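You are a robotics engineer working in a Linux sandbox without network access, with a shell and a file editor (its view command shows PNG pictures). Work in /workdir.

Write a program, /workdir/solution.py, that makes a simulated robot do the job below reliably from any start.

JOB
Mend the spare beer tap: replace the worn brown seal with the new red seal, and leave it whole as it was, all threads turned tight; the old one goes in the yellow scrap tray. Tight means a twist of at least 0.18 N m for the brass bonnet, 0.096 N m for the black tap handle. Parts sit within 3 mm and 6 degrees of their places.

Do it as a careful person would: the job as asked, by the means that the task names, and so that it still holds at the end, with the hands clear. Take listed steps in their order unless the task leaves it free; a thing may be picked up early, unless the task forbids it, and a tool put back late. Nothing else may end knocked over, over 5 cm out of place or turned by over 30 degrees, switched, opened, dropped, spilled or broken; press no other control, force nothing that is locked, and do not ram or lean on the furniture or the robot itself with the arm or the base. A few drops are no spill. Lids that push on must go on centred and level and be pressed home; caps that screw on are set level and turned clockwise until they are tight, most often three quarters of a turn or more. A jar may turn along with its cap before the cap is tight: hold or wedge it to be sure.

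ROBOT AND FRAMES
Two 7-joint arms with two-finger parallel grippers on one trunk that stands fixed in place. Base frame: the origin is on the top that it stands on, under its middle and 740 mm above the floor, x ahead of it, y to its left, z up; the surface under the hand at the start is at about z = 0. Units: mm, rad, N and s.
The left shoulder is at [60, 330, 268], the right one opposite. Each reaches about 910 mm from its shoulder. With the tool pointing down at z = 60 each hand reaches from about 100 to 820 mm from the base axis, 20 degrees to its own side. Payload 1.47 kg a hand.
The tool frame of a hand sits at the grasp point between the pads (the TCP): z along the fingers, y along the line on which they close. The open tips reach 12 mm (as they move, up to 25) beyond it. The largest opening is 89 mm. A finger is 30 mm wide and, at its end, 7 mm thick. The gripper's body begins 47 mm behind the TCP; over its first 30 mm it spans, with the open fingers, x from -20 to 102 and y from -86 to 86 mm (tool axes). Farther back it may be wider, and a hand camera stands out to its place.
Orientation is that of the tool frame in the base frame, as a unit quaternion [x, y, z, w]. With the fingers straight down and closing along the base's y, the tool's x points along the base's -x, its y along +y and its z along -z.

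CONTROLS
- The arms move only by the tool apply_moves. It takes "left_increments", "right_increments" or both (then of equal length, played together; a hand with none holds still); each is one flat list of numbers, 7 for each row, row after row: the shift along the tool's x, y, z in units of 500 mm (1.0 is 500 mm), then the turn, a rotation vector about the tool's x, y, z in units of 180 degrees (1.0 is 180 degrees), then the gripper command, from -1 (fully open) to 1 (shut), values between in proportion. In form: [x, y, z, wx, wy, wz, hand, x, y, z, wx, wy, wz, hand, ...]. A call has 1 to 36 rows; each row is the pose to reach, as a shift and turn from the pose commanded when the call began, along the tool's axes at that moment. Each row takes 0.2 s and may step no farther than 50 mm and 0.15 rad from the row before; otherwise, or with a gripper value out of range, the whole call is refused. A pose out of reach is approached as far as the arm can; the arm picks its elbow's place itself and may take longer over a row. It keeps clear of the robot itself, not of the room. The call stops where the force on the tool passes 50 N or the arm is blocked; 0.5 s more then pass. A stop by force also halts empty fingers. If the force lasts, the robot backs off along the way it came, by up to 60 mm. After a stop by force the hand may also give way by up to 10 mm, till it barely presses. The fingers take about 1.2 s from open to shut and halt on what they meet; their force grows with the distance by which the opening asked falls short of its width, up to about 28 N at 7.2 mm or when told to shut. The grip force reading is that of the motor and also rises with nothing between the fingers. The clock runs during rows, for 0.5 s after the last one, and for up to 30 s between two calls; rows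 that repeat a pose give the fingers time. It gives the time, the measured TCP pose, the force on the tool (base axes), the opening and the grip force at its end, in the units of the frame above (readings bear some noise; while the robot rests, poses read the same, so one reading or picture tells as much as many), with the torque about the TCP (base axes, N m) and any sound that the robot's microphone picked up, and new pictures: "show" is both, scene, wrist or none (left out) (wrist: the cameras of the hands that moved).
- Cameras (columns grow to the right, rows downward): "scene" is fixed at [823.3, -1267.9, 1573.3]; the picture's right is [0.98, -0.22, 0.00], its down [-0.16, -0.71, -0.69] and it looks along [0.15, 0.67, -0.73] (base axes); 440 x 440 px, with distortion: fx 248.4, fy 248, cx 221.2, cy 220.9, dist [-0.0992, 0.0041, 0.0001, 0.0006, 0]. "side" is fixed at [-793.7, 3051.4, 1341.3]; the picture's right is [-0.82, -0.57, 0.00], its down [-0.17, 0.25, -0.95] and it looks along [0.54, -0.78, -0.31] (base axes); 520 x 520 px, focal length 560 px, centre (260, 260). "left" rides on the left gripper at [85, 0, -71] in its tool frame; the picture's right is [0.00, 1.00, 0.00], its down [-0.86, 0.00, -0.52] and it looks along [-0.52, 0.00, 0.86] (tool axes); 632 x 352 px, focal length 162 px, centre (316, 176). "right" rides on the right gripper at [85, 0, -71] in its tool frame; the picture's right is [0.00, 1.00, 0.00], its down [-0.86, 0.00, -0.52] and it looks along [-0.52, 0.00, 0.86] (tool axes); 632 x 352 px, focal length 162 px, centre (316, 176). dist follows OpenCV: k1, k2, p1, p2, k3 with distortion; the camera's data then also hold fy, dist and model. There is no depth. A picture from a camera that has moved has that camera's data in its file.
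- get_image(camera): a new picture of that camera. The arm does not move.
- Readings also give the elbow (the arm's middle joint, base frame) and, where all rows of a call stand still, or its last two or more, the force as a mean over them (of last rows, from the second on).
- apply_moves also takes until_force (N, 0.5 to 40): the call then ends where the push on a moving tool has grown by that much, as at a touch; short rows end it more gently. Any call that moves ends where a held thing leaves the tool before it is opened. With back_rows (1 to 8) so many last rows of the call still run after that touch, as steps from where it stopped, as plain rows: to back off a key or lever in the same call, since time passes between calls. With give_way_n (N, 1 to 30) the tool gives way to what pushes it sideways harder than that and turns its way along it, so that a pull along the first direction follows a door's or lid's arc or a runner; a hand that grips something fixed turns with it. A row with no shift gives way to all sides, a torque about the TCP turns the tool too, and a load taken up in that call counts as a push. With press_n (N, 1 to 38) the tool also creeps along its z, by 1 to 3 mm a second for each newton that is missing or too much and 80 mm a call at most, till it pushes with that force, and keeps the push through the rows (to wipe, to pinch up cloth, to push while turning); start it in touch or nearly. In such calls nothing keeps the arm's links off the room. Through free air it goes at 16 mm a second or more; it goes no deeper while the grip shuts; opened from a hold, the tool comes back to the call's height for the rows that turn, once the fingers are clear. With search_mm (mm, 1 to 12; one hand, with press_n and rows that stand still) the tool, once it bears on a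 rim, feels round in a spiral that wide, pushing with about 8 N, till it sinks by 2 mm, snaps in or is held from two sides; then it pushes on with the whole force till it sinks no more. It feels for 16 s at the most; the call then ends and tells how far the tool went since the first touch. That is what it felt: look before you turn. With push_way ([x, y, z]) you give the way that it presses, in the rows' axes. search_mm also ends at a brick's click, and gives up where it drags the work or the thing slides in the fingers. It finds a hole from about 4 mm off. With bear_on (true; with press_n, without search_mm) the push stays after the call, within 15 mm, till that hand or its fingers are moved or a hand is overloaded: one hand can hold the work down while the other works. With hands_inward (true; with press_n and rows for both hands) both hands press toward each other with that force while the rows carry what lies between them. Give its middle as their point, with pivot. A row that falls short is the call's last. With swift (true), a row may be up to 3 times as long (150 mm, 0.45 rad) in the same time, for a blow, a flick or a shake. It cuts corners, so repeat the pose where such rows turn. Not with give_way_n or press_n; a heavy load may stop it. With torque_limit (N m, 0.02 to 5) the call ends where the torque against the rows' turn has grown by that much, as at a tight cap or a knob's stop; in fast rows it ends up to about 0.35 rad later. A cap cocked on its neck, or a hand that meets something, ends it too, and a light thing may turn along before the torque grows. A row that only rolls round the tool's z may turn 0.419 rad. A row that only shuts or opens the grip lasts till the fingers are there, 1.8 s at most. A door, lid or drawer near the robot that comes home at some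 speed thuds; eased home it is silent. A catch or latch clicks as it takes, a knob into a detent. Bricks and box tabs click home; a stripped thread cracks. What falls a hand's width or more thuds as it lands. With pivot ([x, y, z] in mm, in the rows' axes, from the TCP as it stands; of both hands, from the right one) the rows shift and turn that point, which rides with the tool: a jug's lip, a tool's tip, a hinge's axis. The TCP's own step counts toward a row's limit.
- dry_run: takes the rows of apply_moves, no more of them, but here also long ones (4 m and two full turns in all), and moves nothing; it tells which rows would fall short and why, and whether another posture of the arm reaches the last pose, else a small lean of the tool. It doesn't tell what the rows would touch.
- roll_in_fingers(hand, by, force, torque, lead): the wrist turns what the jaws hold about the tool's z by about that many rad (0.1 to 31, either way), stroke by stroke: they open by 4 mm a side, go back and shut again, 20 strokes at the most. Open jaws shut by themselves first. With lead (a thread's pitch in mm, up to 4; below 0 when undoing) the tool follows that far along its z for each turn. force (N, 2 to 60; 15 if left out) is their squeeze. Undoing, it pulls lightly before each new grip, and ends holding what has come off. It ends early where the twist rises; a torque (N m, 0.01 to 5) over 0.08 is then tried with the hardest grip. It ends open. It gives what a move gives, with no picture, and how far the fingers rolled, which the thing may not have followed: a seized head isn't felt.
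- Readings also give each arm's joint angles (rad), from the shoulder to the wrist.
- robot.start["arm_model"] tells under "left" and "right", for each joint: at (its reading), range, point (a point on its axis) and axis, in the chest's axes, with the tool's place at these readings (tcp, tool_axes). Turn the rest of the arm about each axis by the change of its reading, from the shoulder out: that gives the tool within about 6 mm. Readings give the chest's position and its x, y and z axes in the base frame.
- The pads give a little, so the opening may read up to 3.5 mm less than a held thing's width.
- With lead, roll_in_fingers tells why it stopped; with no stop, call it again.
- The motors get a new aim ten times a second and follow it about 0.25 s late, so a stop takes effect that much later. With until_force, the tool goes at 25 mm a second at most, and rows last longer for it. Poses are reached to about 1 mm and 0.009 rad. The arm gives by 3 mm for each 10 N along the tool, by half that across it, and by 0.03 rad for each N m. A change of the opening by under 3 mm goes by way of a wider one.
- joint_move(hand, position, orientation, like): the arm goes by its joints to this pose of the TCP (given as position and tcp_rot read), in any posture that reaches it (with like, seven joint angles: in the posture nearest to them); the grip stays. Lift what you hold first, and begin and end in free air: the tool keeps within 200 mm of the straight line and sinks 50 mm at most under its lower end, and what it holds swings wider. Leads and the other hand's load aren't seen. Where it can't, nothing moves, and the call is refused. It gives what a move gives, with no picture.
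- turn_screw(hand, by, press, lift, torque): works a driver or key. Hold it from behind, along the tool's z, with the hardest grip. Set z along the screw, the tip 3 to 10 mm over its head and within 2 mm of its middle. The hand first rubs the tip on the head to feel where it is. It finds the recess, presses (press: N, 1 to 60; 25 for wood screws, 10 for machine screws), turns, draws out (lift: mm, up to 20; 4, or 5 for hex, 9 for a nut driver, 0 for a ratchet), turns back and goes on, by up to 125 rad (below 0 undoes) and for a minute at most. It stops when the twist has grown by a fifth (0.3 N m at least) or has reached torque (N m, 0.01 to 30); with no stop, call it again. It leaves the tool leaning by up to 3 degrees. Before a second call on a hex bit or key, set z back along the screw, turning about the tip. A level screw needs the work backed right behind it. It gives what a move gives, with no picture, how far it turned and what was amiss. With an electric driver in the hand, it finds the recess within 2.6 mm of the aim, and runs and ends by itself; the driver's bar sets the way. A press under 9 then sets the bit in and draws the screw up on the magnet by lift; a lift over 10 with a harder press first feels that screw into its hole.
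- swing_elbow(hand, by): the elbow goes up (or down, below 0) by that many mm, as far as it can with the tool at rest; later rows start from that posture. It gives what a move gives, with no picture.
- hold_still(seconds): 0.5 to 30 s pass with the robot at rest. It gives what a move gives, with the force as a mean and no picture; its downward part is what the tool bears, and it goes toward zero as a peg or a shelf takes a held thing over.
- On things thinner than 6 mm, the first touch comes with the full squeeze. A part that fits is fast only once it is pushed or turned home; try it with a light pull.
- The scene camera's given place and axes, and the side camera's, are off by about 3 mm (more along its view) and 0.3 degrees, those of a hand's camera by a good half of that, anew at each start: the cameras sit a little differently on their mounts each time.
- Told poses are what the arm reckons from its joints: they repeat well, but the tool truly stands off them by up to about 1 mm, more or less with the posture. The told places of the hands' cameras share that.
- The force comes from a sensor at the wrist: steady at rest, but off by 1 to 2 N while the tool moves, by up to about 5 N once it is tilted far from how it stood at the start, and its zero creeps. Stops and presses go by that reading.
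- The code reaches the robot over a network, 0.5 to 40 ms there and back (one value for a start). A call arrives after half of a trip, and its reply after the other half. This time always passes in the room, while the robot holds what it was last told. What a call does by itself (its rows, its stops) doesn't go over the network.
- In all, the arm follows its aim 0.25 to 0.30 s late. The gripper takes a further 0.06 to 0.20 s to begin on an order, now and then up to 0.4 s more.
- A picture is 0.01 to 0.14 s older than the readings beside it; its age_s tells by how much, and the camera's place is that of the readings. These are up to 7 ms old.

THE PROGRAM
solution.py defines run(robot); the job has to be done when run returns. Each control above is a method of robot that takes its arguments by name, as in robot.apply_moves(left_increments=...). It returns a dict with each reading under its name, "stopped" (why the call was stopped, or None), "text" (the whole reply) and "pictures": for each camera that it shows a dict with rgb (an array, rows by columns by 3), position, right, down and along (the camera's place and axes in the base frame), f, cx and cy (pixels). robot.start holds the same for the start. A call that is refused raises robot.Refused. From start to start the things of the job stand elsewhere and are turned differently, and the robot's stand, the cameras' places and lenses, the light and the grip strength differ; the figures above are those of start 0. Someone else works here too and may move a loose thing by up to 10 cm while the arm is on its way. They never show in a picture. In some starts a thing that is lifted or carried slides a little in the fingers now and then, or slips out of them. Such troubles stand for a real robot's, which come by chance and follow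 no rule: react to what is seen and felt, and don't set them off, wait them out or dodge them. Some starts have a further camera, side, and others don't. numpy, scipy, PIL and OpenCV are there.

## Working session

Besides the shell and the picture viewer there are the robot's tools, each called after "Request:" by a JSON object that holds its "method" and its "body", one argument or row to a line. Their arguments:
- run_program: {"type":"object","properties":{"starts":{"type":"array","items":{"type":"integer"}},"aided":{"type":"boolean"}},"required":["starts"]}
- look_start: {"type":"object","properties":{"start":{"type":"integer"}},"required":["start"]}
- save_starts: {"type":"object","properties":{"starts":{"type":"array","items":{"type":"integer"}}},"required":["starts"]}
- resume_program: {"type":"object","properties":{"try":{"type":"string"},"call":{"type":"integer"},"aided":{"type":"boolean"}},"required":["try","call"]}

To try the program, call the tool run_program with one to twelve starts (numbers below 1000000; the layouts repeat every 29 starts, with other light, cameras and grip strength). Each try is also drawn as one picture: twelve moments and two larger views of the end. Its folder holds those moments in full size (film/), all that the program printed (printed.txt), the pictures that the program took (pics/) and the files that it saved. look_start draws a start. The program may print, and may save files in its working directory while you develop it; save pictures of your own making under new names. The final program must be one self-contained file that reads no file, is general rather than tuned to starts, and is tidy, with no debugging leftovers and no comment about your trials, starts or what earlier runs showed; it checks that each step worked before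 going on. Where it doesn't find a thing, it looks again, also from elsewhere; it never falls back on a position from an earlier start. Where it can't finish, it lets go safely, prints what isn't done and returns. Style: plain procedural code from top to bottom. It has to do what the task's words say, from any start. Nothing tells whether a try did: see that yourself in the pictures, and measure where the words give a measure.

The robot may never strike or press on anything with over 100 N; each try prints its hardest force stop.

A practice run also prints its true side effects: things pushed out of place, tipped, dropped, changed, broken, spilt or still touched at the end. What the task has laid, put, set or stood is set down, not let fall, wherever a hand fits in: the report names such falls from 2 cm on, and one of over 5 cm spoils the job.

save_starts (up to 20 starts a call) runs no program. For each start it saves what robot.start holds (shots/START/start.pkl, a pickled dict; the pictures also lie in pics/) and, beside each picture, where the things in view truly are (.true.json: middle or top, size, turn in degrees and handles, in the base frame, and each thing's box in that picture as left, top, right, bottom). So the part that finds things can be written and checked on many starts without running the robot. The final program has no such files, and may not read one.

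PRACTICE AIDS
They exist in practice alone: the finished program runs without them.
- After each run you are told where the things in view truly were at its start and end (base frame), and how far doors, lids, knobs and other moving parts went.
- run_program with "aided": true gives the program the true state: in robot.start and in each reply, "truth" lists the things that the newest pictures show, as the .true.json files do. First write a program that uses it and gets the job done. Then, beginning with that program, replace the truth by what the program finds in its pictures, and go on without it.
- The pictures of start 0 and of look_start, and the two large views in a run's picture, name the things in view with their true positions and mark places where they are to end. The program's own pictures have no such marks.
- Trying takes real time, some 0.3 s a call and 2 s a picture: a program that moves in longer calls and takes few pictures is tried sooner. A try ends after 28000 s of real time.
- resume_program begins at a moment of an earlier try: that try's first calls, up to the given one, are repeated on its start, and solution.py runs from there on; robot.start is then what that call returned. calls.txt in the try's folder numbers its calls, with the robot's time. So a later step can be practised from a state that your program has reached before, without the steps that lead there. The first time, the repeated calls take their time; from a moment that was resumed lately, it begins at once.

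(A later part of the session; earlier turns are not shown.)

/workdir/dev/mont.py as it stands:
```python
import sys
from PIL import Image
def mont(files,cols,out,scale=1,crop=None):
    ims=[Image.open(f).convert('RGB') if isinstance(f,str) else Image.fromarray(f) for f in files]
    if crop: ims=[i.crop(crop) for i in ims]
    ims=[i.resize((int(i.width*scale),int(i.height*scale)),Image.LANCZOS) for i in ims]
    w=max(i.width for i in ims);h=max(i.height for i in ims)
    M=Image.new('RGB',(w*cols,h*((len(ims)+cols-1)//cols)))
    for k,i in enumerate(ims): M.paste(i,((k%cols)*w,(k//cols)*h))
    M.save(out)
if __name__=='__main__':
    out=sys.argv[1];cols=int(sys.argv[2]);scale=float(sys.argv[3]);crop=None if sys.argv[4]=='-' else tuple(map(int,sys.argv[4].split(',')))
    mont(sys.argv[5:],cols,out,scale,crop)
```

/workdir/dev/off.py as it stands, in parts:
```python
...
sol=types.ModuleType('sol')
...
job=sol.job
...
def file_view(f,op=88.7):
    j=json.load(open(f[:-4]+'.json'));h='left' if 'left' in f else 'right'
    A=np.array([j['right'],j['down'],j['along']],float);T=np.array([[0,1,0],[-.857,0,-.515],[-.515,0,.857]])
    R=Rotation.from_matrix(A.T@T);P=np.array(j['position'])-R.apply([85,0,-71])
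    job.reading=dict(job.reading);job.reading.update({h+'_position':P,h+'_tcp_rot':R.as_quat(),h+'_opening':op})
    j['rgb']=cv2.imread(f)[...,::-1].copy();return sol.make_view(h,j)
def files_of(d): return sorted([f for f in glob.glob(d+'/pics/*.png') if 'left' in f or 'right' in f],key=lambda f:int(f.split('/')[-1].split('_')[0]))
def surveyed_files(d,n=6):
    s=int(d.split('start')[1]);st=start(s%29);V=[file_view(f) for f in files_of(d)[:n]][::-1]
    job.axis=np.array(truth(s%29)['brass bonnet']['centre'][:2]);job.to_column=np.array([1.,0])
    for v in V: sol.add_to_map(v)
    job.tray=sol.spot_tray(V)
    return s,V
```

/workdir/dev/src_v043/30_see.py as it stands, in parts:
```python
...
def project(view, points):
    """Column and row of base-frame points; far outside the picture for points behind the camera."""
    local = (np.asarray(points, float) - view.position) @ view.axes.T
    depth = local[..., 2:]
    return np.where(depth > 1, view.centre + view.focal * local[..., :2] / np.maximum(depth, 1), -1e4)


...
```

View /workdir/view/e043.png

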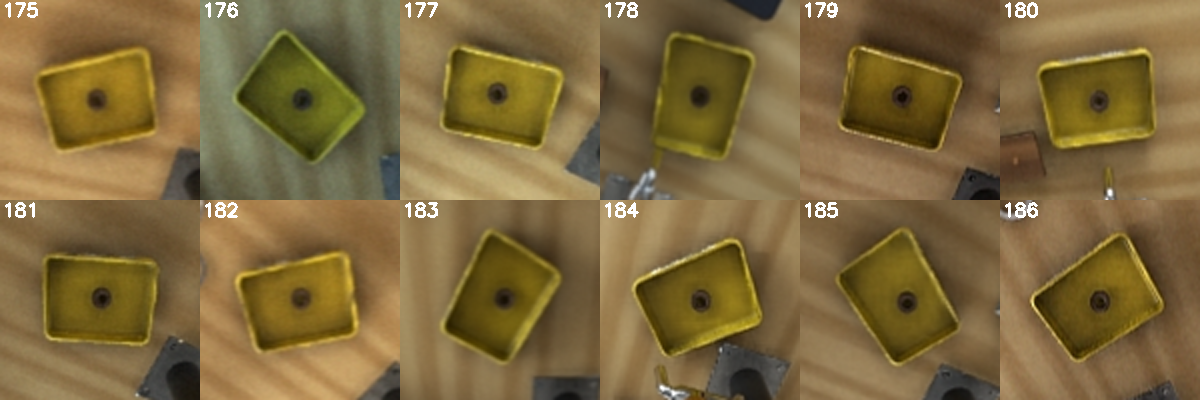

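View /workdir/runs/043_start177/film.png

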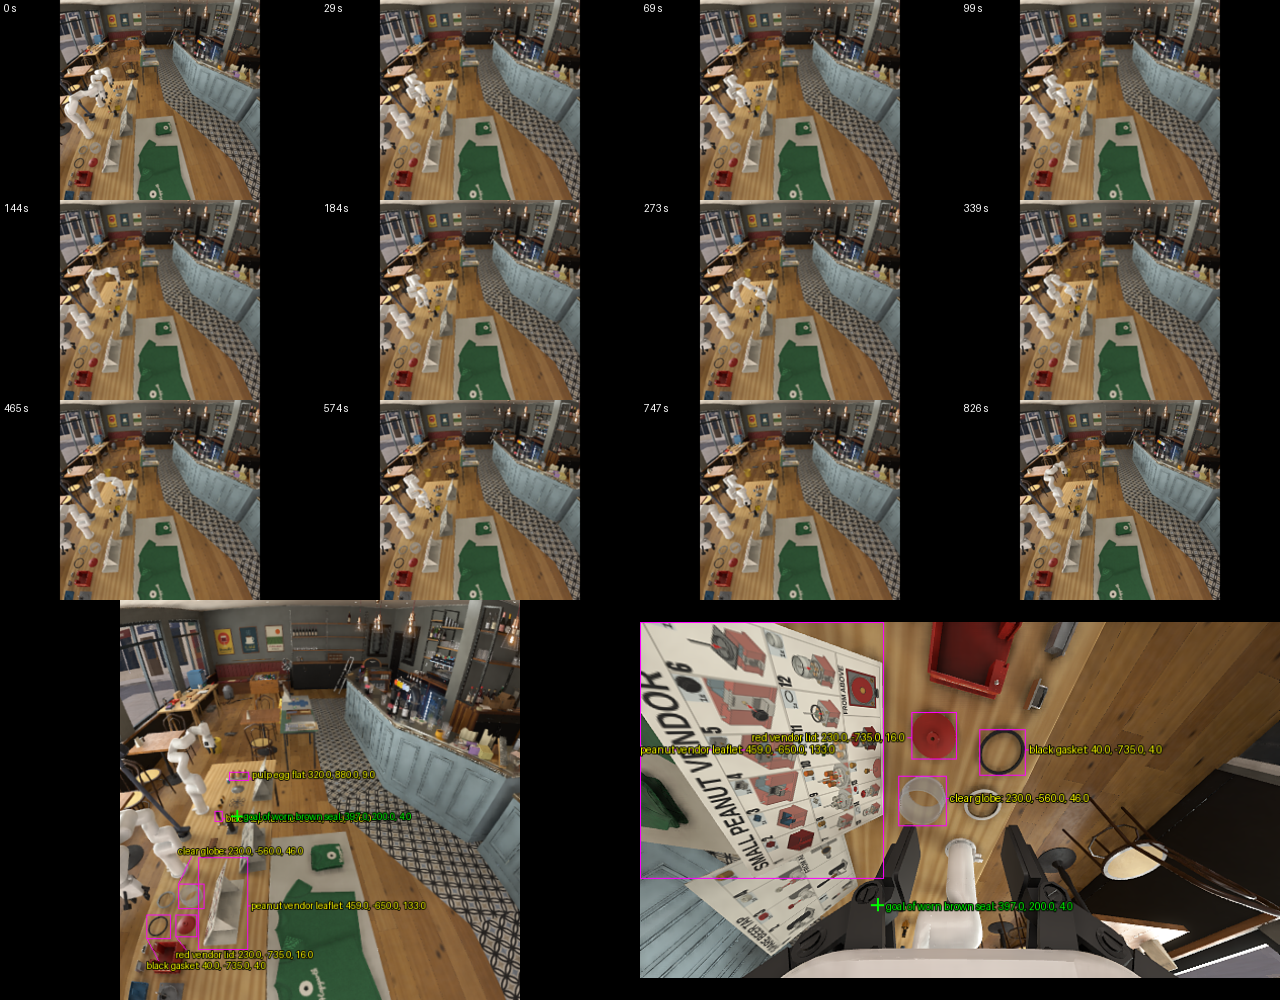

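Request:
{"method": "run_program", "body": {
  "starts": [187,188,189,190,191,192,193,194,195,196,197,198]
}}

```text
start 187: the program ran to its end; ended at 699 s after 396 calls; force stops 0; side effects: none; picture: runs/044_start187/film.png
truly, at the start (base frame, mm): new red seal middle [194.0, -4.0, 4.0], turned -131.0 degrees; brass bonnet middle [330.0, -60.0, 114.0], turned -90.0 degrees; black tap handle middle [330.0, -60.0, 186.0], turned -90.0 degrees; scrap tray top [328.0, 92.0, 4.0], turned 147.0 degrees; beer tap leaflet middle [561.0, -226.0, 133.0], turned -93.0 degrees; peg board middle [260.0, -235.0, 10.0], turned -90.0 degrees
truly, at the end (base frame, mm): brass bonnet middle [330.0, -60.0, 114.0], turned -44.0 degrees; black tap handle middle [330.0, -60.0, 186.0], turned -31.0 degrees; worn brown seal middle [335.0, 92.0, 8.0], turned 150.0 degrees; scrap tray top [328.0, 92.0, 4.0], turned 147.0 degrees; clear globe middle [230.0, -660.0, 46.0], turned -90.0 degrees; blue salt shaker middle [230.0, 655.0, 32.0], turned -90.0 degrees; red vendor lid middle [230.0, -835.0, 16.0], turned -90.0 degrees; silver top ring middle [40.0, -660.0, 6.0], turned -90.0 degrees; black gasket middle [40.0, -835.0, 4.0], turned -90.0 degrees; pulp egg flat middle [320.0, 780.0, 9.0], turned -90.0 degrees; boiled egg middle [388.0, 746.0, 35.0], turned -90.0 degrees; peanut vendor leaflet middle [459.0, -750.0, 133.0], turned -90.0 degrees
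The bonnet is tight: it bore 0.37 N m.
The handle is tight: it bore 0.22 N m.
The tap is mended.

start 188: the program ran to its end; ended at 722 s after 396 calls; force stops 0; side effects: none; picture: runs/044_start188/film.png
truly, at the start (base frame, mm): new red seal middle [207.0, 203.0, 4.0], turned 130.0 degrees; brass bonnet middle [330.0, 90.0, 114.0], turned -90.0 degrees; black tap handle middle [330.0, 90.0, 186.0], turned -90.0 degrees; scrap tray top [162.0, 108.0, 4.0], turned -1.0 degrees; beer tap leaflet middle [522.0, -96.0, 133.0], turned -100.0 degrees
truly, at the end (base frame, mm): new red seal middle [330.0, 89.0, 112.0], turned 56.0 degrees; brass bonnet middle [330.0, 90.0, 114.0], turned -42.0 degrees; black tap handle middle [330.0, 90.0, 186.0], turned -31.0 degrees; worn brown seal middle [162.0, 106.0, 8.0], turned -2.0 degrees; scrap tray top [162.0, 108.0, 4.0], turned -1.0 degrees; blue salt shaker middle [230.0, 805.0, 32.0], turned -90.0 degrees; red vendor lid middle [230.0, -685.0, 16.0], turned -90.0 degrees; black gasket middle [40.0, -685.0, 4.0], turned -90.0 degrees; clear globe middle [230.0, -510.0, 46.0], turned -90.0 degrees; egg stand foot middle [350.0, 670.0, 65.0], turned -90.0 degrees
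The bonnet is tight: it bore 0.44 N m.
The handle is tight: it bore 0.30 N m.
The tap is mended.

start 189: the program ran to its end; ended at 721 s after 404 calls; force stops 0; side effects: none; picture: runs/044_start189/film.png
truly, at the start (base frame, mm): new red seal middle [132.0, 33.0, 4.0], turned 143.0 degrees; brass bonnet middle [280.0, -110.0, 114.0], turned -90.0 degrees; black tap handle middle [280.0, -110.0, 186.0], turned -90.0 degrees; scrap tray top [255.0, -48.0, 4.0], turned -110.0 degrees
truly, at the end (base frame, mm): brass bonnet middle [280.0, -110.0, 114.0], turned -42.0 degrees; black tap handle middle [280.0, -110.0, 186.0], turned -30.0 degrees; worn brown seal middle [256.0, -49.0, 8.0], turned 0.0 degrees; scrap tray top [255.0, -48.0, 4.0], turned -110.0 degrees; clear globe middle [180.0, -710.0, 46.0], turned -90.0 degrees; blue salt shaker middle [180.0, 605.0, 32.0], turned -90.0 degrees; peanut vendor leaflet middle [409.0, -800.0, 133.0], turned -90.0 degrees; boiled egg middle [338.0, 696.0, 35.0], turned -90.0 degrees; pulp egg flat middle [270.0, 730.0, 9.0], turned -90.0 degrees; red vendor lid middle [180.0, -885.0, 16.0], turned -90.0 degrees; silver top ring middle [-10.0, -710.0, 6.0], turned -90.0 degrees
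The bonnet is tight: it bore 0.41 N m.
The handle is tight: it bore 0.41 N m.
The tap is mended.

start 190: the program ran to its end; ended at 774 s after 443 calls; force stops 0; side effects: none; picture: runs/044_start190/film.png
truly, at the start (base frame, mm): new red seal middle [360.0, -31.0, 4.0], turned -2.0 degrees; brass bonnet middle [330.0, 90.0, 114.0], turned -90.0 degrees; black tap handle middle [330.0, 90.0, 186.0], turned -90.0 degrees; scrap tray top [364.0, 255.0, 4.0], turned 10.0 degrees; beer tap leaflet middle [546.0, -116.0, 133.0], turned -92.0 degrees; yellow scrap tray middle [364.0, 255.0, 13.0], turned 10.0 degrees; brass salt holder middle [230.0, 395.0, 18.0], turned -90.0 degrees; peg board middle [260.0, -85.0, 10.0], turned -90.0 degrees
truly, at the end (base frame, mm): brass bonnet middle [330.0, 90.0, 114.0], turned -45.0 degrees; black tap handle middle [330.0, 90.0, 186.0], turned -35.0 degrees; worn brown seal middle [367.0, 257.0, 8.0], turned -167.0 degrees; scrap tray top [364.0, 255.0, 4.0], turned 10.0 degrees; red vendor lid middle [230.0, -685.0, 16.0], turned -90.0 degrees; black gasket middle [40.0, -685.0, 4.0], turned -90.0 degrees; clear globe middle [230.0, -510.0, 46.0], turned -90.0 degrees; egg stand foot middle [350.0, 670.0, 65.0], turned -90.0 degrees
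Trying again: the washer slipped out of the fingers.
Trying again: the washer slipped out of the fingers.
The bonnet is tight: it bore 0.38 N m.
The handle is tight: it bore 0.30 N m.
The tap is mended.

start 191: the program ran to its end; ended at 758 s after 432 calls; force stops 0; side effects: none; picture: runs/044_start191/film.png
truly, at the start (base frame, mm): new red seal middle [297.0, -228.0, 4.0], turned -177.0 degrees; brass bonnet middle [330.0, -210.0, 114.0], turned -90.0 degrees; black tap handle middle [330.0, -210.0, 186.0], turned -90.0 degrees; scrap tray top [146.0, -78.0, 4.0], turned 61.0 degrees; beer tap leaflet middle [524.0, -446.0, 133.0], turned -103.0 degrees
truly, at the end (base frame, mm): new red seal middle [331.0, -210.0, 112.0], turned -157.0 degrees; brass bonnet middle [330.0, -210.0, 114.0], turned -43.0 degrees; black tap handle middle [330.0, -210.0, 186.0], turned -30.0 degrees; scrap tray top [146.0, -78.0, 4.0], turned 61.0 degrees; clear globe middle [230.0, -810.0, 46.0], turned -90.0 degrees; silver top ring middle [40.0, -810.0, 6.0], turned -90.0 degrees; pulp egg flat middle [320.0, 630.0, 9.0], turned -90.0 degrees; blue salt shaker middle [230.0, 505.0, 32.0], turned -90.0 degrees
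Trying again: the new seal needs a better grip for the tap.
The bonnet is tight: it bore 0.39 N m.
The handle is tight: it bore 0.33 N m.
The tap is mended.

start 192: the program ran to its end; ended at 771 s after 425 calls; force stops 0; side effects: none; picture: runs/044_start192/film.png
truly, at the start (base frame, mm): new red seal middle [269.0, 27.0, 4.0], turned 20.0 degrees; brass bonnet middle [330.0, -110.0, 114.0], turned -90.0 degrees; black tap handle middle [330.0, -110.0, 186.0], turned -90.0 degrees; scrap tray top [199.0, -88.0, 4.0], turned 82.0 degrees
truly, at the end (base frame, mm): brass bonnet middle [330.0, -110.0, 114.0], turned -48.0 degrees; black tap handle middle [330.0, -110.0, 186.0], turned -31.0 degrees; worn brown seal middle [202.0, -86.0, 8.0], turned 89.0 degrees; scrap tray top [199.0, -88.0, 4.0], turned 82.0 degrees; clear globe middle [230.0, -710.0, 46.0], turned -90.0 degrees; blue salt shaker middle [230.0, 605.0, 32.0], turned -90.0 degrees; silver top ring middle [40.0, -710.0, 6.0], turned -90.0 degrees; red vendor lid middle [230.0, -885.0, 16.0], turned -90.0 degrees; pulp egg flat middle [320.0, 730.0, 9.0], turned -90.0 degrees; peanut vendor leaflet middle [459.0, -800.0, 133.0], turned -90.0 degrees; boiled egg middle [388.0, 696.0, 35.0], turned -90.0 degrees; black gasket middle [40.0, -885.0, 4.0], turned -90.0 degrees
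Trying again: the washer slipped out of the fingers.
The bonnet is tight: it bore 0.37 N m.
The handle is tight: it bore 0.28 N m.
The tap is mended.

start 193: the program ran to its end; ended at 717 s after 401 calls; force stops 0; side effects: none; picture: runs/044_start193/film.png
truly, at the start (base frame, mm): new red seal middle [343.0, 162.0, 4.0], turned -13.0 degrees; brass bonnet middle [280.0, -10.0, 114.0], turned -90.0 degrees; black tap handle middle [280.0, -10.0, 186.0], turned -90.0 degrees; scrap tray top [159.0, 86.0, 4.0], turned -43.0 degrees; beer tap leaflet middle [535.0, -191.0, 133.0], turned -98.0 degrees; egg carrier middle [330.0, 360.0, 9.0], turned -90.0 degrees
truly, at the end (base frame, mm): brass bonnet middle [280.0, -10.0, 114.0], turned -43.0 degrees; black tap handle middle [280.0, -10.0, 186.0], turned -31.0 degrees; worn brown seal middle [162.0, 84.0, 8.0], turned -46.0 degrees; scrap tray top [159.0, 87.0, 4.0], turned -43.0 degrees; blue salt shaker middle [180.0, 705.0, 32.0], turned -90.0 degrees; clear globe middle [180.0, -610.0, 46.0], turned -90.0 degrees; red vendor lid middle [180.0, -785.0, 16.0], turned -90.0 degrees; peanut vendor leaflet middle [409.0, -700.0, 133.0], turned -90.0 degrees; boiled egg middle [338.0, 796.0, 35.0], turned -90.0 degrees; pulp egg flat middle [270.0, 830.0, 9.0], turned -90.0 degrees; black gasket middle [-10.0, -785.0, 4.0], turned -90.0 degrees; silver top ring middle [-10.0, -610.0, 6.0], turned -90.0 degrees
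The bonnet is tight: it bore 0.38 N m.
The handle is tight: it bore 0.21 N m.
The tap is mended.

start 194: the program ran to its end; ended at 926 s after 525 calls; force stops 0; side effects: none; picture: runs/044_start194/film.png
truly, at the start (base frame, mm): new red seal middle [370.0, 113.0, 4.0], turned 114.0 degrees; brass bonnet middle [330.0, -10.0, 114.0], turned -90.0 degrees; black tap handle middle [330.0, -10.0, 186.0], turned -90.0 degrees; scrap tray top [480.0, 129.0, 4.0], turned -86.0 degrees
truly, at the end (base frame, mm): brass bonnet middle [330.0, -10.0, 114.0], turned -151.0 degrees; black tap handle middle [330.0, -10.0, 186.0], turned -62.0 degrees; worn brown seal middle [480.0, 128.0, 8.0], turned -57.0 degrees; scrap tray top [480.0, 129.0, 4.0], turned -86.0 degrees; blue salt shaker middle [230.0, 705.0, 32.0], turned -90.0 degrees; clear globe middle [230.0, -610.0, 46.0], turned -90.0 degrees; red vendor lid middle [230.0, -785.0, 16.0], turned -90.0 degrees; black gasket middle [40.0, -785.0, 4.0], turned -90.0 degrees; boiled egg middle [388.0, 796.0, 35.0], turned -90.0 degrees; silver top ring middle [40.0, -610.0, 6.0], turned -90.0 degrees; pulp egg flat middle [320.0, 830.0, 9.0], turned -90.0 degrees; peanut vendor leaflet middle [459.0, -700.0, 133.0], turned -90.0 degrees
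Trying again: the bonnet does not lie as it was last seen.
Trying again: the bonnet slipped out of the fingers.
Trying again: the bonnet needs a better grip for the tap.
Trying again: the bonnet slipped out of the fingers.
Trying again: the bonnet needs a better grip for the tap.
The bonnet is tight: it bore 0.38 N m.
The handle is tight: it bore 0.34 N m.
The tap is mended.

start 195: the program ran to its end; ended at 693 s after 392 calls; force stops 0; side effects: none; picture: runs/044_start195/film.png
truly, at the start (base frame, mm): new red seal middle [324.0, 143.0, 4.0], turned -115.0 degrees; brass bonnet middle [330.0, -110.0, 114.0], turned -90.0 degrees; black tap handle middle [330.0, -110.0, 186.0], turned -90.0 degrees; scrap tray top [364.0, 36.0, 4.0], turned -23.0 degrees
truly, at the end (base frame, mm): brass bonnet middle [330.0, -110.0, 114.0], turned -49.0 degrees; black tap handle middle [330.0, -110.0, 186.0], turned -31.0 degrees; worn brown seal middle [366.0, 37.0, 8.0], turned 149.0 degrees; scrap tray top [365.0, 36.0, 4.0], turned -23.0 degrees; clear globe middle [230.0, -710.0, 46.0], turned -90.0 degrees; silver top ring middle [40.0, -710.0, 6.0], turned -90.0 degrees; red vendor lid middle [230.0, -885.0, 16.0], turned -90.0 degrees; pulp egg flat middle [320.0, 730.0, 9.0], turned -90.0 degrees; peanut vendor leaflet middle [459.0, -800.0, 133.0], turned -90.0 degrees; boiled egg middle [388.0, 696.0, 35.0], turned -90.0 degrees; black gasket middle [40.0, -885.0, 4.0], turned -90.0 degrees
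The bonnet is tight: it bore 0.37 N m.
The handle is tight: it bore 0.21 N m.
The tap is mended.

start 196: the program ran to its end; ended at 710 s after 405 calls; force stops 0; side effects: none; picture: runs/044_start196/film.png
truly, at the start (base frame, mm): brass bonnet middle [280.0, -60.0, 114.0], turned -90.0 degrees; black tap handle middle [280.0, -60.0, 186.0], turned -90.0 degrees; scrap tray top [314.0, 107.0, 4.0], turned 175.0 degrees; beer tap leaflet middle [521.0, -248.0, 133.0], turned -97.0 degrees; yellow scrap tray middle [314.0, 107.0, 13.0], turned 175.0 degrees
truly, at the end (base frame, mm): brass bonnet middle [280.0, -60.0, 114.0], turned -40.0 degrees; black tap handle middle [280.0, -60.0, 186.0], turned -31.0 degrees; worn brown seal middle [320.0, 108.0, 8.0], turned -179.0 degrees; scrap tray top [315.0, 107.0, 4.0], turned 175.0 degrees; clear globe middle [180.0, -660.0, 46.0], turned -90.0 degrees; blue salt shaker middle [180.0, 655.0, 32.0], turned -90.0 degrees; red vendor lid middle [180.0, -835.0, 16.0], turned -90.0 degrees; peanut vendor leaflet middle [409.0, -750.0, 133.0], turned -90.0 degrees; boiled egg middle [338.0, 746.0, 35.0], turned -90.0 degrees; pulp egg flat middle [270.0, 780.0, 9.0], turned -90.0 degrees; silver top ring middle [-10.0, -660.0, 6.0], turned -90.0 degrees; black gasket middle [-10.0, -835.0, 4.0], turned -90.0 degrees
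The bonnet is tight: it bore 0.37 N m.
The handle is tight: it bore 0.22 N m.
The tap is mended.

start 197: the program ran to its end; ended at 727 s after 419 calls; force stops 0; side effects: none; picture: runs/044_start197/film.png
truly, at the start (base frame, mm): new red seal middle [318.0, 114.0, 4.0], turned 108.0 degrees; brass bonnet middle [330.0, 40.0, 114.0], turned -90.0 degrees; black tap handle middle [330.0, 40.0, 186.0], turned -90.0 degrees; scrap tray top [472.0, 205.0, 4.0], turned -89.0 degrees; beer tap leaflet middle [569.0, -145.0, 133.0], turned -87.0 degrees
truly, at the end (base frame, mm): brass bonnet middle [330.0, 40.0, 114.0], turned -49.0 degrees; black tap handle middle [330.0, 40.0, 186.0], turned -26.0 degrees; worn brown seal middle [474.0, 201.0, 8.0], turned -92.0 degrees; scrap tray top [472.0, 205.0, 4.0], turned -89.0 degrees; blue salt shaker middle [230.0, 755.0, 32.0], turned -90.0 degrees; red vendor lid middle [230.0, -735.0, 16.0], turned -90.0 degrees; clear globe middle [230.0, -560.0, 46.0], turned -90.0 degrees; black gasket middle [40.0, -735.0, 4.0], turned -90.0 degrees; boiled egg middle [388.0, 846.0, 35.0], turned -90.0 degrees; peanut vendor leaflet middle [459.0, -650.0, 133.0], turned -90.0 degrees; pulp egg flat middle [320.0, 880.0, 9.0], turned -90.0 degrees
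The bonnet is tight: it bore 0.37 N m.
The handle is tight: it bore 0.26 N m.
The tap is mended.

start 198: the program ran to its end; ended at 709 s after 410 calls; force stops 0; side effects: none; picture: runs/044_start198/film.png
truly, at the start (base frame, mm): new red seal middle [446.0, 2.0, 4.0], turned -149.0 degrees; brass bonnet middle [330.0, -110.0, 114.0], turned -90.0 degrees; black tap handle middle [330.0, -110.0, 186.0], turned -90.0 degrees; scrap tray top [167.0, -42.0, 4.0], turned -71.0 degrees; beer tap leaflet middle [558.0, -359.0, 133.0], turned -90.0 degrees; peg board middle [260.0, -285.0, 10.0], turned -90.0 degrees
truly, at the end (base frame, mm): brass bonnet middle [330.0, -110.0, 114.0], turned -49.0 degrees; black tap handle middle [330.0, -110.0, 186.0], turned -31.0 degrees; worn brown seal middle [171.0, -44.0, 8.0], turned -73.0 degrees; scrap tray top [167.0, -42.0, 4.0], turned -71.0 degrees; clear globe middle [230.0, -710.0, 46.0], turned -90.0 degrees; blue salt shaker middle [230.0, 605.0, 32.0], turned -90.0 degrees; silver top ring middle [40.0, -710.0, 6.0], turned -90.0 degrees; red vendor lid middle [230.0, -885.0, 16.0], turned -90.0 degrees; pulp egg flat middle [320.0, 730.0, 9.0], turned -90.0 degrees; boiled egg middle [388.0, 696.0, 35.0], turned -90.0 degrees; peanut vendor leaflet middle [459.0, -800.0, 133.0], turned -90.0 degrees; black gasket middle [40.0, -885.0, 4.0], turned -90.0 degrees
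The bonnet is tight: it bore 0.37 N m.
The handle is tight: it bore 0.22 N m.
The tap is mended.
```

Request:
{"method": "run_program", "body": {
  "starts": [199,200,201,202,203,5004,61207,130555,272718,404041,777777,999331]
}}

```text
start 199: the program ran to its end; ended at 778 s after 441 calls; force stops 0; side effects: none; picture: runs/045_start199/film.png
truly, at the start (base frame, mm): new red seal middle [326.0, 2.0, 4.0], turned -50.0 degrees; brass bonnet middle [280.0, 90.0, 114.0], turned -90.0 degrees; black tap handle middle [280.0, 90.0, 186.0], turned -90.0 degrees; scrap tray top [250.0, 269.0, 4.0], turned -96.0 degrees; beer tap leaflet middle [485.0, -71.0, 133.0], turned -90.0 degrees
truly, at the end (base frame, mm): new red seal middle [280.0, 90.0, 112.0], turned 106.0 degrees; white lever washer middle [280.0, 90.0, 120.0], turned -91.0 degrees; brass bonnet middle [280.0, 90.0, 114.0], turned -48.0 degrees; black tap handle middle [280.0, 90.0, 186.0], turned -29.0 degrees; worn brown seal middle [253.0, 270.0, 8.0], turned -62.0 degrees; scrap tray top [250.0, 269.0, 4.0], turned -96.0 degrees; blue salt shaker middle [180.0, 805.0, 32.0], turned -90.0 degrees; red vendor lid middle [180.0, -685.0, 16.0], turned -90.0 degrees; egg stand foot middle [300.0, 670.0, 65.0], turned -90.0 degrees; peanut vendor leaflet middle [409.0, -600.0, 133.0], turned -90.0 degrees; clear globe middle [180.0, -510.0, 46.0], turned -90.0 degrees; boiled egg middle [338.0, 896.0, 35.0], turned -90.0 degrees; black gasket middle [-10.0, -685.0, 4.0], turned -90.0 degrees; pulp egg flat middle [270.0, 930.0, 9.0], turned -90.0 degrees
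Trying again: the new seal needs a better grip for the tap.
The bonnet is tight: it bore 0.39 N m.
The handle is tight: it bore 0.20 N m.
The tap is mended.

start 200: the program ran to its end; ended at 709 s after 401 calls; force stops 0; side effects: none; picture: runs/045_start200/film.png
truly, at the start (base frame, mm): new red seal middle [121.0, 86.0, 4.0], turned -145.0 degrees; brass bonnet middle [280.0, -110.0, 114.0], turned -90.0 degrees; black tap handle middle [280.0, -110.0, 186.0], turned -90.0 degrees; scrap tray top [269.0, 61.0, 4.0], turned 130.0 degrees; beer tap leaflet middle [471.0, -311.0, 133.0], turned -103.0 degrees
truly, at the end (base frame, mm): new red seal middle [280.0, -110.0, 112.0], turned 141.0 degrees; brass bonnet middle [280.0, -110.0, 114.0], turned -49.0 degrees; black tap handle middle [280.0, -110.0, 186.0], turned -34.0 degrees; scrap tray top [269.0, 61.0, 4.0], turned 130.0 degrees; clear globe middle [180.0, -710.0, 46.0], turned -90.0 degrees; peanut vendor leaflet middle [409.0, -800.0, 133.0], turned -90.0 degrees; pulp egg flat middle [270.0, 730.0, 9.0], turned -90.0 degrees; red vendor lid middle [180.0, -885.0, 16.0], turned -90.0 degrees; silver top ring middle [-10.0, -710.0, 6.0], turned -90.0 degrees
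The bonnet is tight: it bore 0.43 N m.
The handle is tight: it bore 0.21 N m.
The tap is mended.

start 201: the program ran to its end; ended at 1510 s after 896 calls; force stops 0; side effects: none; picture: runs/045_start201/film.png
truly, at the start (base frame, mm): new red seal middle [268.0, 199.0, 4.0], turned -101.0 degrees; brass bonnet middle [330.0, -10.0, 114.0], turned -90.0 degrees; black tap handle middle [330.0, -10.0, 186.0], turned -90.0 degrees; scrap tray top [266.0, 70.0, 4.0], turned -77.0 degrees; beer tap leaflet middle [606.0, -221.0, 133.0], turned -89.0 degrees
truly, at the end (base frame, mm): new red seal middle [268.0, 199.0, 4.0], turned -101.0 degrees; white lever washer middle [330.0, -10.0, 120.0], turned -90.0 degrees; brass bonnet middle [190.0, 106.0, 21.0], turned 150.0 degrees; black tap handle middle [350.0, -149.0, 48.0], turned 168.0 degrees; scrap tray top [228.0, 87.0, 4.0], turned -60.0 degrees; blue salt shaker middle [230.0, 705.0, 32.0], turned -90.0 degrees; clear globe middle [230.0, -610.0, 46.0], turned -90.0 degrees; red vendor lid middle [230.0, -785.0, 16.0], turned -90.0 degrees; black gasket middle [40.0, -785.0, 4.0], turned -90.0 degrees; peanut vendor leaflet middle [459.0, -700.0, 133.0], turned -90.0 degrees; silver top ring middle [40.0, -610.0, 6.0], turned -90.0 degrees; boiled egg middle [388.0, 796.0, 35.0], turned -90.0 degrees; pulp egg flat middle [320.0, 830.0, 9.0], turned -90.0 degrees
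Trying again: the bonnet slipped out of the fingers.
Trying again: the bonnet is not to be seen where it was.
Trying again: the fingers met something beside the bonnet.
Trying again: the fingers met something beside the bonnet.
Trying again: the bonnet is not to be seen where it was.
Trying again: the bonnet is not to be seen where it was.
Trying again: the bonnet is not to be seen where it was.
Trying again: the bonnet is not to be seen where it was.
Trying again: no hand could get at the bonnet.
Trying again: the bonnet is not to be seen where it was.
Trying again: the bonnet is not to be seen where it was.
Trying again: the bonnet is not to be seen where it was.
Trying again: the bonnet does not lie as it was last seen.
Trying again: the bonnet does not lie as it was last seen.
Trying again: the bonnet does not lie as it was last seen.
Trying again: the fingers met something beside the bonnet.
Trying again: the fingers met something beside the bonnet.
Stopped, because the fingers met something beside the bonnet. Not done: take off the bonnet; take off the washer; lay the worn seal in the scrap tray; put on the new seal; put the washer back; screw the bonnet tight; screw the handle tight; check that the worn seal is in the scrap tray.

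start 202: the program ran to its end; ended at 762 s after 429 calls; force stops 0; side effects: none; picture: runs/045_start202/film.png
truly, at the start (base frame, mm): new red seal middle [233.0, 117.0, 4.0], turned 135.0 degrees; brass bonnet middle [330.0, -110.0, 114.0], turned -90.0 degrees; black tap handle middle [330.0, -110.0, 186.0], turned -90.0 degrees; scrap tray top [339.0, 37.0, 4.0], turned 156.0 degrees; peg board middle [260.0, -285.0, 10.0], turned -90.0 degrees; beer tap leaflet middle [570.0, -334.0, 133.0], turned -100.0 degrees
truly, at the end (base frame, mm): new red seal middle [330.0, -110.0, 112.0], turned 69.0 degrees; brass bonnet middle [330.0, -110.0, 114.0], turned -102.0 degrees; black tap handle middle [330.0, -110.0, 186.0], turned -31.0 degrees; worn brown seal middle [341.0, 39.0, 8.0], turned -47.0 degrees; scrap tray top [340.0, 37.0, 4.0], turned 156.0 degrees; clear globe middle [230.0, -710.0, 46.0], turned -90.0 degrees; blue salt shaker middle [230.0, 605.0, 32.0], turned -90.0 degrees; silver top ring middle [40.0, -710.0, 6.0], turned -90.0 degrees; red vendor lid middle [230.0, -885.0, 16.0], turned -90.0 degrees; pulp egg flat middle [320.0, 730.0, 9.0], turned -90.0 degrees; boiled egg middle [388.0, 696.0, 35.0], turned -90.0 degrees; peanut vendor leaflet middle [459.0, -800.0, 133.0], turned -90.0 degrees; black gasket middle [40.0, -885.0, 4.0], turned -90.0 degrees
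Trying again: the bonnet slipped out of the fingers.
The bonnet is tight: it bore 0.41 N m.
The handle is tight: it bore 0.42 N m.
The tap is mended.

start 203: the program ran to its end; ended at 885 s after 502 calls; force stops 0; side effects: none; picture: runs/045_start203/film.png
truly, at the start (base frame, mm): new red seal middle [410.0, 71.0, 4.0], turned 17.0 degrees; brass bonnet middle [330.0, -110.0, 114.0], turned -90.0 degrees; black tap handle middle [330.0, -110.0, 186.0], turned -90.0 degrees; scrap tray top [186.0, -85.0, 4.0], turned -86.0 degrees; peg board middle [260.0, -285.0, 10.0], turned -90.0 degrees
truly, at the end (base frame, mm): brass bonnet middle [330.0, -110.0, 114.0], turned 103.0 degrees; black tap handle middle [330.0, -110.0, 186.0], turned 60.0 degrees; worn brown seal middle [189.0, -86.0, 8.0], turned 130.0 degrees; scrap tray top [186.0, -85.0, 4.0], turned -86.0 degrees; clear globe middle [230.0, -710.0, 46.0], turned -90.0 degrees; blue salt shaker middle [230.0, 605.0, 32.0], turned -90.0 degrees; silver top ring middle [40.0, -710.0, 6.0], turned -90.0 degrees; red vendor lid middle [230.0, -885.0, 16.0], turned -90.0 degrees; pulp egg flat middle [320.0, 730.0, 9.0], turned -90.0 degrees; peanut vendor leaflet middle [459.0, -800.0, 133.0], turned -90.0 degrees; boiled egg middle [388.0, 696.0, 35.0], turned -90.0 degrees; black gasket middle [40.0, -885.0, 4.0], turned -90.0 degrees
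Trying again: the washer does not lie as it was last seen.
Trying again: the bonnet slipped out of the fingers.
Trying again: the bonnet needs a better grip for the tap.
Trying again: the bonnet does not stand upright yet.
Trying again: the bonnet needs a better grip for the tap.
The bonnet is tight: it bore 0.37 N m.
The handle is tight: it bore 0.20 N m.
The tap is mended.

start 5004: the program ran to its end; ended at 706 s after 398 calls; force stops 0; side effects: none; picture: runs/045_start5004/film.png
truly, at the start (base frame, mm): new red seal middle [360.0, -31.0, 4.0], turned -2.0 degrees; brass bonnet middle [330.0, 90.0, 114.0], turned -90.0 degrees; black tap handle middle [330.0, 90.0, 186.0], turned -90.0 degrees; scrap tray top [364.0, 255.0, 4.0], turned 10.0 degrees
truly, at the end (base frame, mm): brass bonnet middle [330.0, 90.0, 114.0], turned -48.0 degrees; black tap handle middle [330.0, 90.0, 186.0], turned -31.0 degrees; worn brown seal middle [366.0, 251.0, 8.0], turned -165.0 degrees; scrap tray top [364.0, 255.0, 4.0], turned 10.0 degrees; red vendor lid middle [230.0, -685.0, 16.0], turned -90.0 degrees; black gasket middle [40.0, -685.0, 4.0], turned -90.0 degrees; clear globe middle [230.0, -510.0, 46.0], turned -90.0 degrees; egg stand foot middle [350.0, 670.0, 65.0], turned -90.0 degrees
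The bonnet is tight: it bore 0.39 N m.
The handle is tight: it bore 0.46 N m.
The tap is mended.

start 61207: the program ran to its end; ended at 1099 s after 641 calls; force stops 0; side effects: none; picture: runs/045_start61207/film.png
truly, at the start (base frame, mm): new red seal middle [297.0, -228.0, 4.0], turned -177.0 degrees; brass bonnet middle [330.0, -210.0, 114.0], turned -90.0 degrees; black tap handle middle [330.0, -210.0, 186.0], turned -90.0 degrees; scrap tray top [146.0, -78.0, 4.0], turned 61.0 degrees
truly, at the end (base frame, mm): new red seal middle [330.0, -210.0, 112.0], turned 10.0 degrees; white lever washer middle [330.0, -210.0, 120.0], turned -90.0 degrees; brass bonnet middle [330.0, -210.0, 114.0], turned -44.0 degrees; black tap handle middle [330.0, -210.0, 186.0], turned -30.0 degrees; worn brown seal middle [149.0, -79.0, 8.0], turned 61.0 degrees; scrap tray top [146.0, -78.0, 4.0], turned 61.0 degrees; clear globe middle [230.0, -810.0, 46.0], turned -90.0 degrees; silver top ring middle [40.0, -810.0, 6.0], turned -90.0 degrees; pulp egg flat middle [320.0, 630.0, 9.0], turned -90.0 degrees
Trying again: the fingers met something beside the new seal.
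Trying again: the fingers met something beside the new seal.
Trying again: the new seal caught on something as it was lifted.
Trying again: the new seal is not to be seen where it was.
Trying again: the new seal needs a better grip for the tap.
The bonnet is tight: it bore 0.39 N m.
The handle is tight: it bore 0.21 N m.
The tap is mended.

start 130555: the program ran to its end; ended at 694 s after 396 calls; force stops 0; side effects: none; picture: runs/045_start130555/film.png
truly, at the start (base frame, mm): new red seal middle [121.0, 86.0, 4.0], turned -145.0 degrees; brass bonnet middle [280.0, -110.0, 114.0], turned -90.0 degrees; black tap handle middle [280.0, -110.0, 186.0], turned -90.0 degrees; scrap tray top [269.0, 61.0, 4.0], turned 130.0 degrees; yellow scrap tray middle [269.0, 61.0, 13.0], turned 130.0 degrees; brass salt holder middle [180.0, 195.0, 18.0], turned -90.0 degrees; beer tap leaflet middle [471.0, -311.0, 133.0], turned -103.0 degrees; egg carrier middle [330.0, 260.0, 9.0], turned -90.0 degrees
truly, at the end (base frame, mm): new red seal middle [280.0, -110.0, 112.0], turned 140.0 degrees; brass bonnet middle [280.0, -110.0, 114.0], turned -43.0 degrees; black tap handle middle [280.0, -110.0, 186.0], turned -30.0 degrees; scrap tray top [269.0, 62.0, 4.0], turned 130.0 degrees; clear globe middle [180.0, -710.0, 46.0], turned -90.0 degrees; blue salt shaker middle [180.0, 605.0, 32.0], turned -90.0 degrees; peanut vendor leaflet middle [409.0, -800.0, 133.0], turned -90.0 degrees; boiled egg middle [338.0, 696.0, 35.0], turned -90.0 degrees; pulp egg flat middle [270.0, 730.0, 9.0], turned -90.0 degrees; red vendor lid middle [180.0, -885.0, 16.0], turned -90.0 degrees; silver top ring middle [-10.0, -710.0, 6.0], turned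 -90.0 degrees
The bonnet is tight: it bore 0.39 N m.
The handle is tight: it bore 0.22 N m.
The tap is mended.

start 272718: the program ran to its end; ended at 712 s after 394 calls; force stops 0; side effects: none; picture: runs/045_start272718/film.png
truly, at the start (base frame, mm): new red seal middle [394.0, 39.0, 4.0], turned 112.0 degrees; brass bonnet middle [280.0, -60.0, 114.0], turned -90.0 degrees; black tap handle middle [280.0, -60.0, 186.0], turned -90.0 degrees; scrap tray top [223.0, 78.0, 4.0], turned -56.0 degrees
truly, at the end (base frame, mm): brass bonnet middle [280.0, -60.0, 114.0], turned -43.0 degrees; black tap handle middle [280.0, -60.0, 186.0], turned -30.0 degrees; worn brown seal middle [224.0, 80.0, 8.0], turned -62.0 degrees; scrap tray top [223.0, 78.0, 4.0], turned -56.0 degrees; clear globe middle [180.0, -660.0, 46.0], turned -90.0 degrees; peanut vendor leaflet middle [409.0, -750.0, 133.0], turned -90.0 degrees; red vendor lid middle [180.0, -835.0, 16.0], turned -90.0 degrees; pulp egg flat middle [270.0, 780.0, 9.0], turned -90.0 degrees; silver top ring middle [-10.0, -660.0, 6.0], turned -90.0 degrees; black gasket middle [-10.0, -835.0, 4.0], turned -90.0 degrees
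The bonnet is tight: it bore 0.37 N m.
The handle is tight: it bore 0.45 N m.
The tap is mended.

start 404041: the program ran to its end; ended at 715 s after 401 calls; force stops 0; side effects: none; picture: runs/045_start404041/film.png
truly, at the start (base frame, mm): new red seal middle [194.0, -4.0, 4.0], turned -131.0 degrees; brass bonnet middle [330.0, -60.0, 114.0], turned -90.0 degrees; black tap handle middle [330.0, -60.0, 186.0], turned -90.0 degrees; scrap tray top [328.0, 92.0, 4.0], turned 147.0 degrees; beer tap leaflet middle [561.0, -226.0, 133.0], turned -93.0 degrees; peg board middle [260.0, -235.0, 10.0], turned -90.0 degrees; yellow scrap tray middle [328.0, 92.0, 13.0], turned 147.0 degrees
truly, at the end (base frame, mm): brass bonnet middle [330.0, -60.0, 114.0], turned -43.0 degrees; black tap handle middle [330.0, -60.0, 186.0], turned -31.0 degrees; worn brown seal middle [334.0, 95.0, 8.0], turned 150.0 degrees; scrap tray top [328.0, 92.0, 4.0], turned 147.0 degrees; clear globe middle [230.0, -660.0, 46.0], turned -90.0 degrees; red vendor lid middle [230.0, -835.0, 16.0], turned -90.0 degrees; silver top ring middle [40.0, -660.0, 6.0], turned -90.0 degrees; black gasket middle [40.0, -835.0, 4.0], turned -90.0 degrees; pulp egg flat middle [320.0, 780.0, 9.0], turned -90.0 degrees; peanut vendor leaflet middle [459.0, -750.0, 133.0], turned -90.0 degrees
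Trying again: the new seal does not lie as it was last seen.
The bonnet is tight: it bore 0.37 N m.
The handle is tight: it bore 0.34 N m.
The tap is mended.

start 777777: the program ran to its end; ended at 710 s after 383 calls; force stops 0; side effects: none; picture: runs/045_start777777/film.png
truly, at the start (base frame, mm): new red seal middle [121.0, 86.0, 4.0], turned -145.0 degrees; brass bonnet middle [280.0, -110.0, 114.0], turned -90.0 degrees; black tap handle middle [280.0, -110.0, 186.0], turned -90.0 degrees; scrap tray top [269.0, 61.0, 4.0], turned 130.0 degrees; beer tap leaflet middle [471.0, -311.0, 133.0], turned -103.0 degrees
truly, at the end (base frame, mm): new red seal middle [280.0, -110.0, 112.0], turned 140.0 degrees; brass bonnet middle [280.0, -110.0, 114.0], turned -44.0 degrees; black tap handle middle [280.0, -110.0, 186.0], turned -30.0 degrees; scrap tray top [269.0, 62.0, 4.0], turned 130.0 degrees; clear globe middle [180.0, -710.0, 46.0], turned -90.0 degrees; blue salt shaker middle [180.0, 605.0, 32.0], turned -90.0 degrees; peanut vendor leaflet middle [409.0, -800.0, 133.0], turned -90.0 degrees; boiled egg middle [338.0, 696.0, 35.0], turned -90.0 degrees; pulp egg flat middle [270.0, 730.0, 9.0], turned -90.0 degrees; red vendor lid middle [180.0, -885.0, 16.0], turned -90.0 degrees; silver top ring middle [-10.0, -710.0, 6.0], turned -90.0 degrees
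The bonnet is tight: it bore 0.41 N m.
The handle is tight: it bore 0.27 N m.
The tap is mended.

start 999331: the program ran to its end; ended at 708 s after 403 calls; force stops 0; side effects: none; picture: runs/045_start999331/film.png
truly, at the start (base frame, mm): new red seal middle [370.0, 113.0, 4.0], turned 114.0 degrees; brass bonnet middle [330.0, -10.0, 114.0], turned -90.0 degrees; black tap handle middle [330.0, -10.0, 186.0], turned -90.0 degrees; scrap tray top [480.0, 129.0, 4.0], turned -86.0 degrees
truly, at the end (base frame, mm): brass bonnet middle [330.0, -10.0, 114.0], turned -63.0 degrees; black tap handle middle [330.0, -10.0, 186.0], turned -31.0 degrees; worn brown seal middle [481.0, 125.0, 8.0], turned -74.0 degrees; scrap tray top [480.0, 129.0, 4.0], turned -86.0 degrees; blue salt shaker middle [230.0, 705.0, 32.0], turned -90.0 degrees; clear globe middle [230.0, -610.0, 46.0], turned -90.0 degrees; red vendor lid middle [230.0, -785.0, 16.0], turned -90.0 degrees; black gasket middle [40.0, -785.0, 4.0], turned -90.0 degrees; boiled egg middle [388.0, 796.0, 35.0], turned -90.0 degrees; silver top ring middle [40.0, -610.0, 6.0], turned -90.0 degrees; pulp egg flat middle [320.0, 830.0, 9.0], turned -90.0 degrees; peanut vendor leaflet middle [459.0, -700.0, 133.0], turned -90.0 degrees
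The bonnet is tight: it bore 0.39 N m.
The handle is tight: it bore 0.26 N m.
The tap is mended.
```

```bash
cd /workdir/dev; cat > t54.py <<'E'
from off import *
d='/workdir/runs/045_start201'
s,V=surveyed_files(d)
F=files_of(d);print(len(F),job.tray)
ims=[]
for f in F[18:]:
    v=file_view(f,46)
    P,R=v.tool
    c=sol.project(v,np.array([240,85,15.]))
    n=int(np.clip(170*v.focal[0]/((np.array([240,85,15.])-v.position)@v.axes[2]),40,300))
    if P[2]>200 and len(ims)>8 and int(f.split('/')[-1].split('_')[0])%8>1: continue
    a=cv2.resize(cv2.getRectSubPix(v.rgb[...,::-1].copy(),(n,n),tuple(map(float,c))),(190,190),interpolation=cv2.INTER_CUBIC)
    cv2.putText(a,f.split('/')[-1][:-8]+' z%d'%P[2],(2,14),0,.5,(255,255,255),1);ims.append(a)
print(len(ims))
ims=ims[:50]
while len(ims)%10: ims.append(ims[0]*0)
cv2.imwrite('/workdir/view/t54.png',np.vstack([np.hstack(ims[i:i+10]) for i in range(0,len(ims),10)]))
E
python3 t54.py
```

```text
241 namespace(middle=array([268.12,  71.48,   4.  ]), axes=array([[-0.21,  0.98],
       [-0.98, -0.21]]))
72
```

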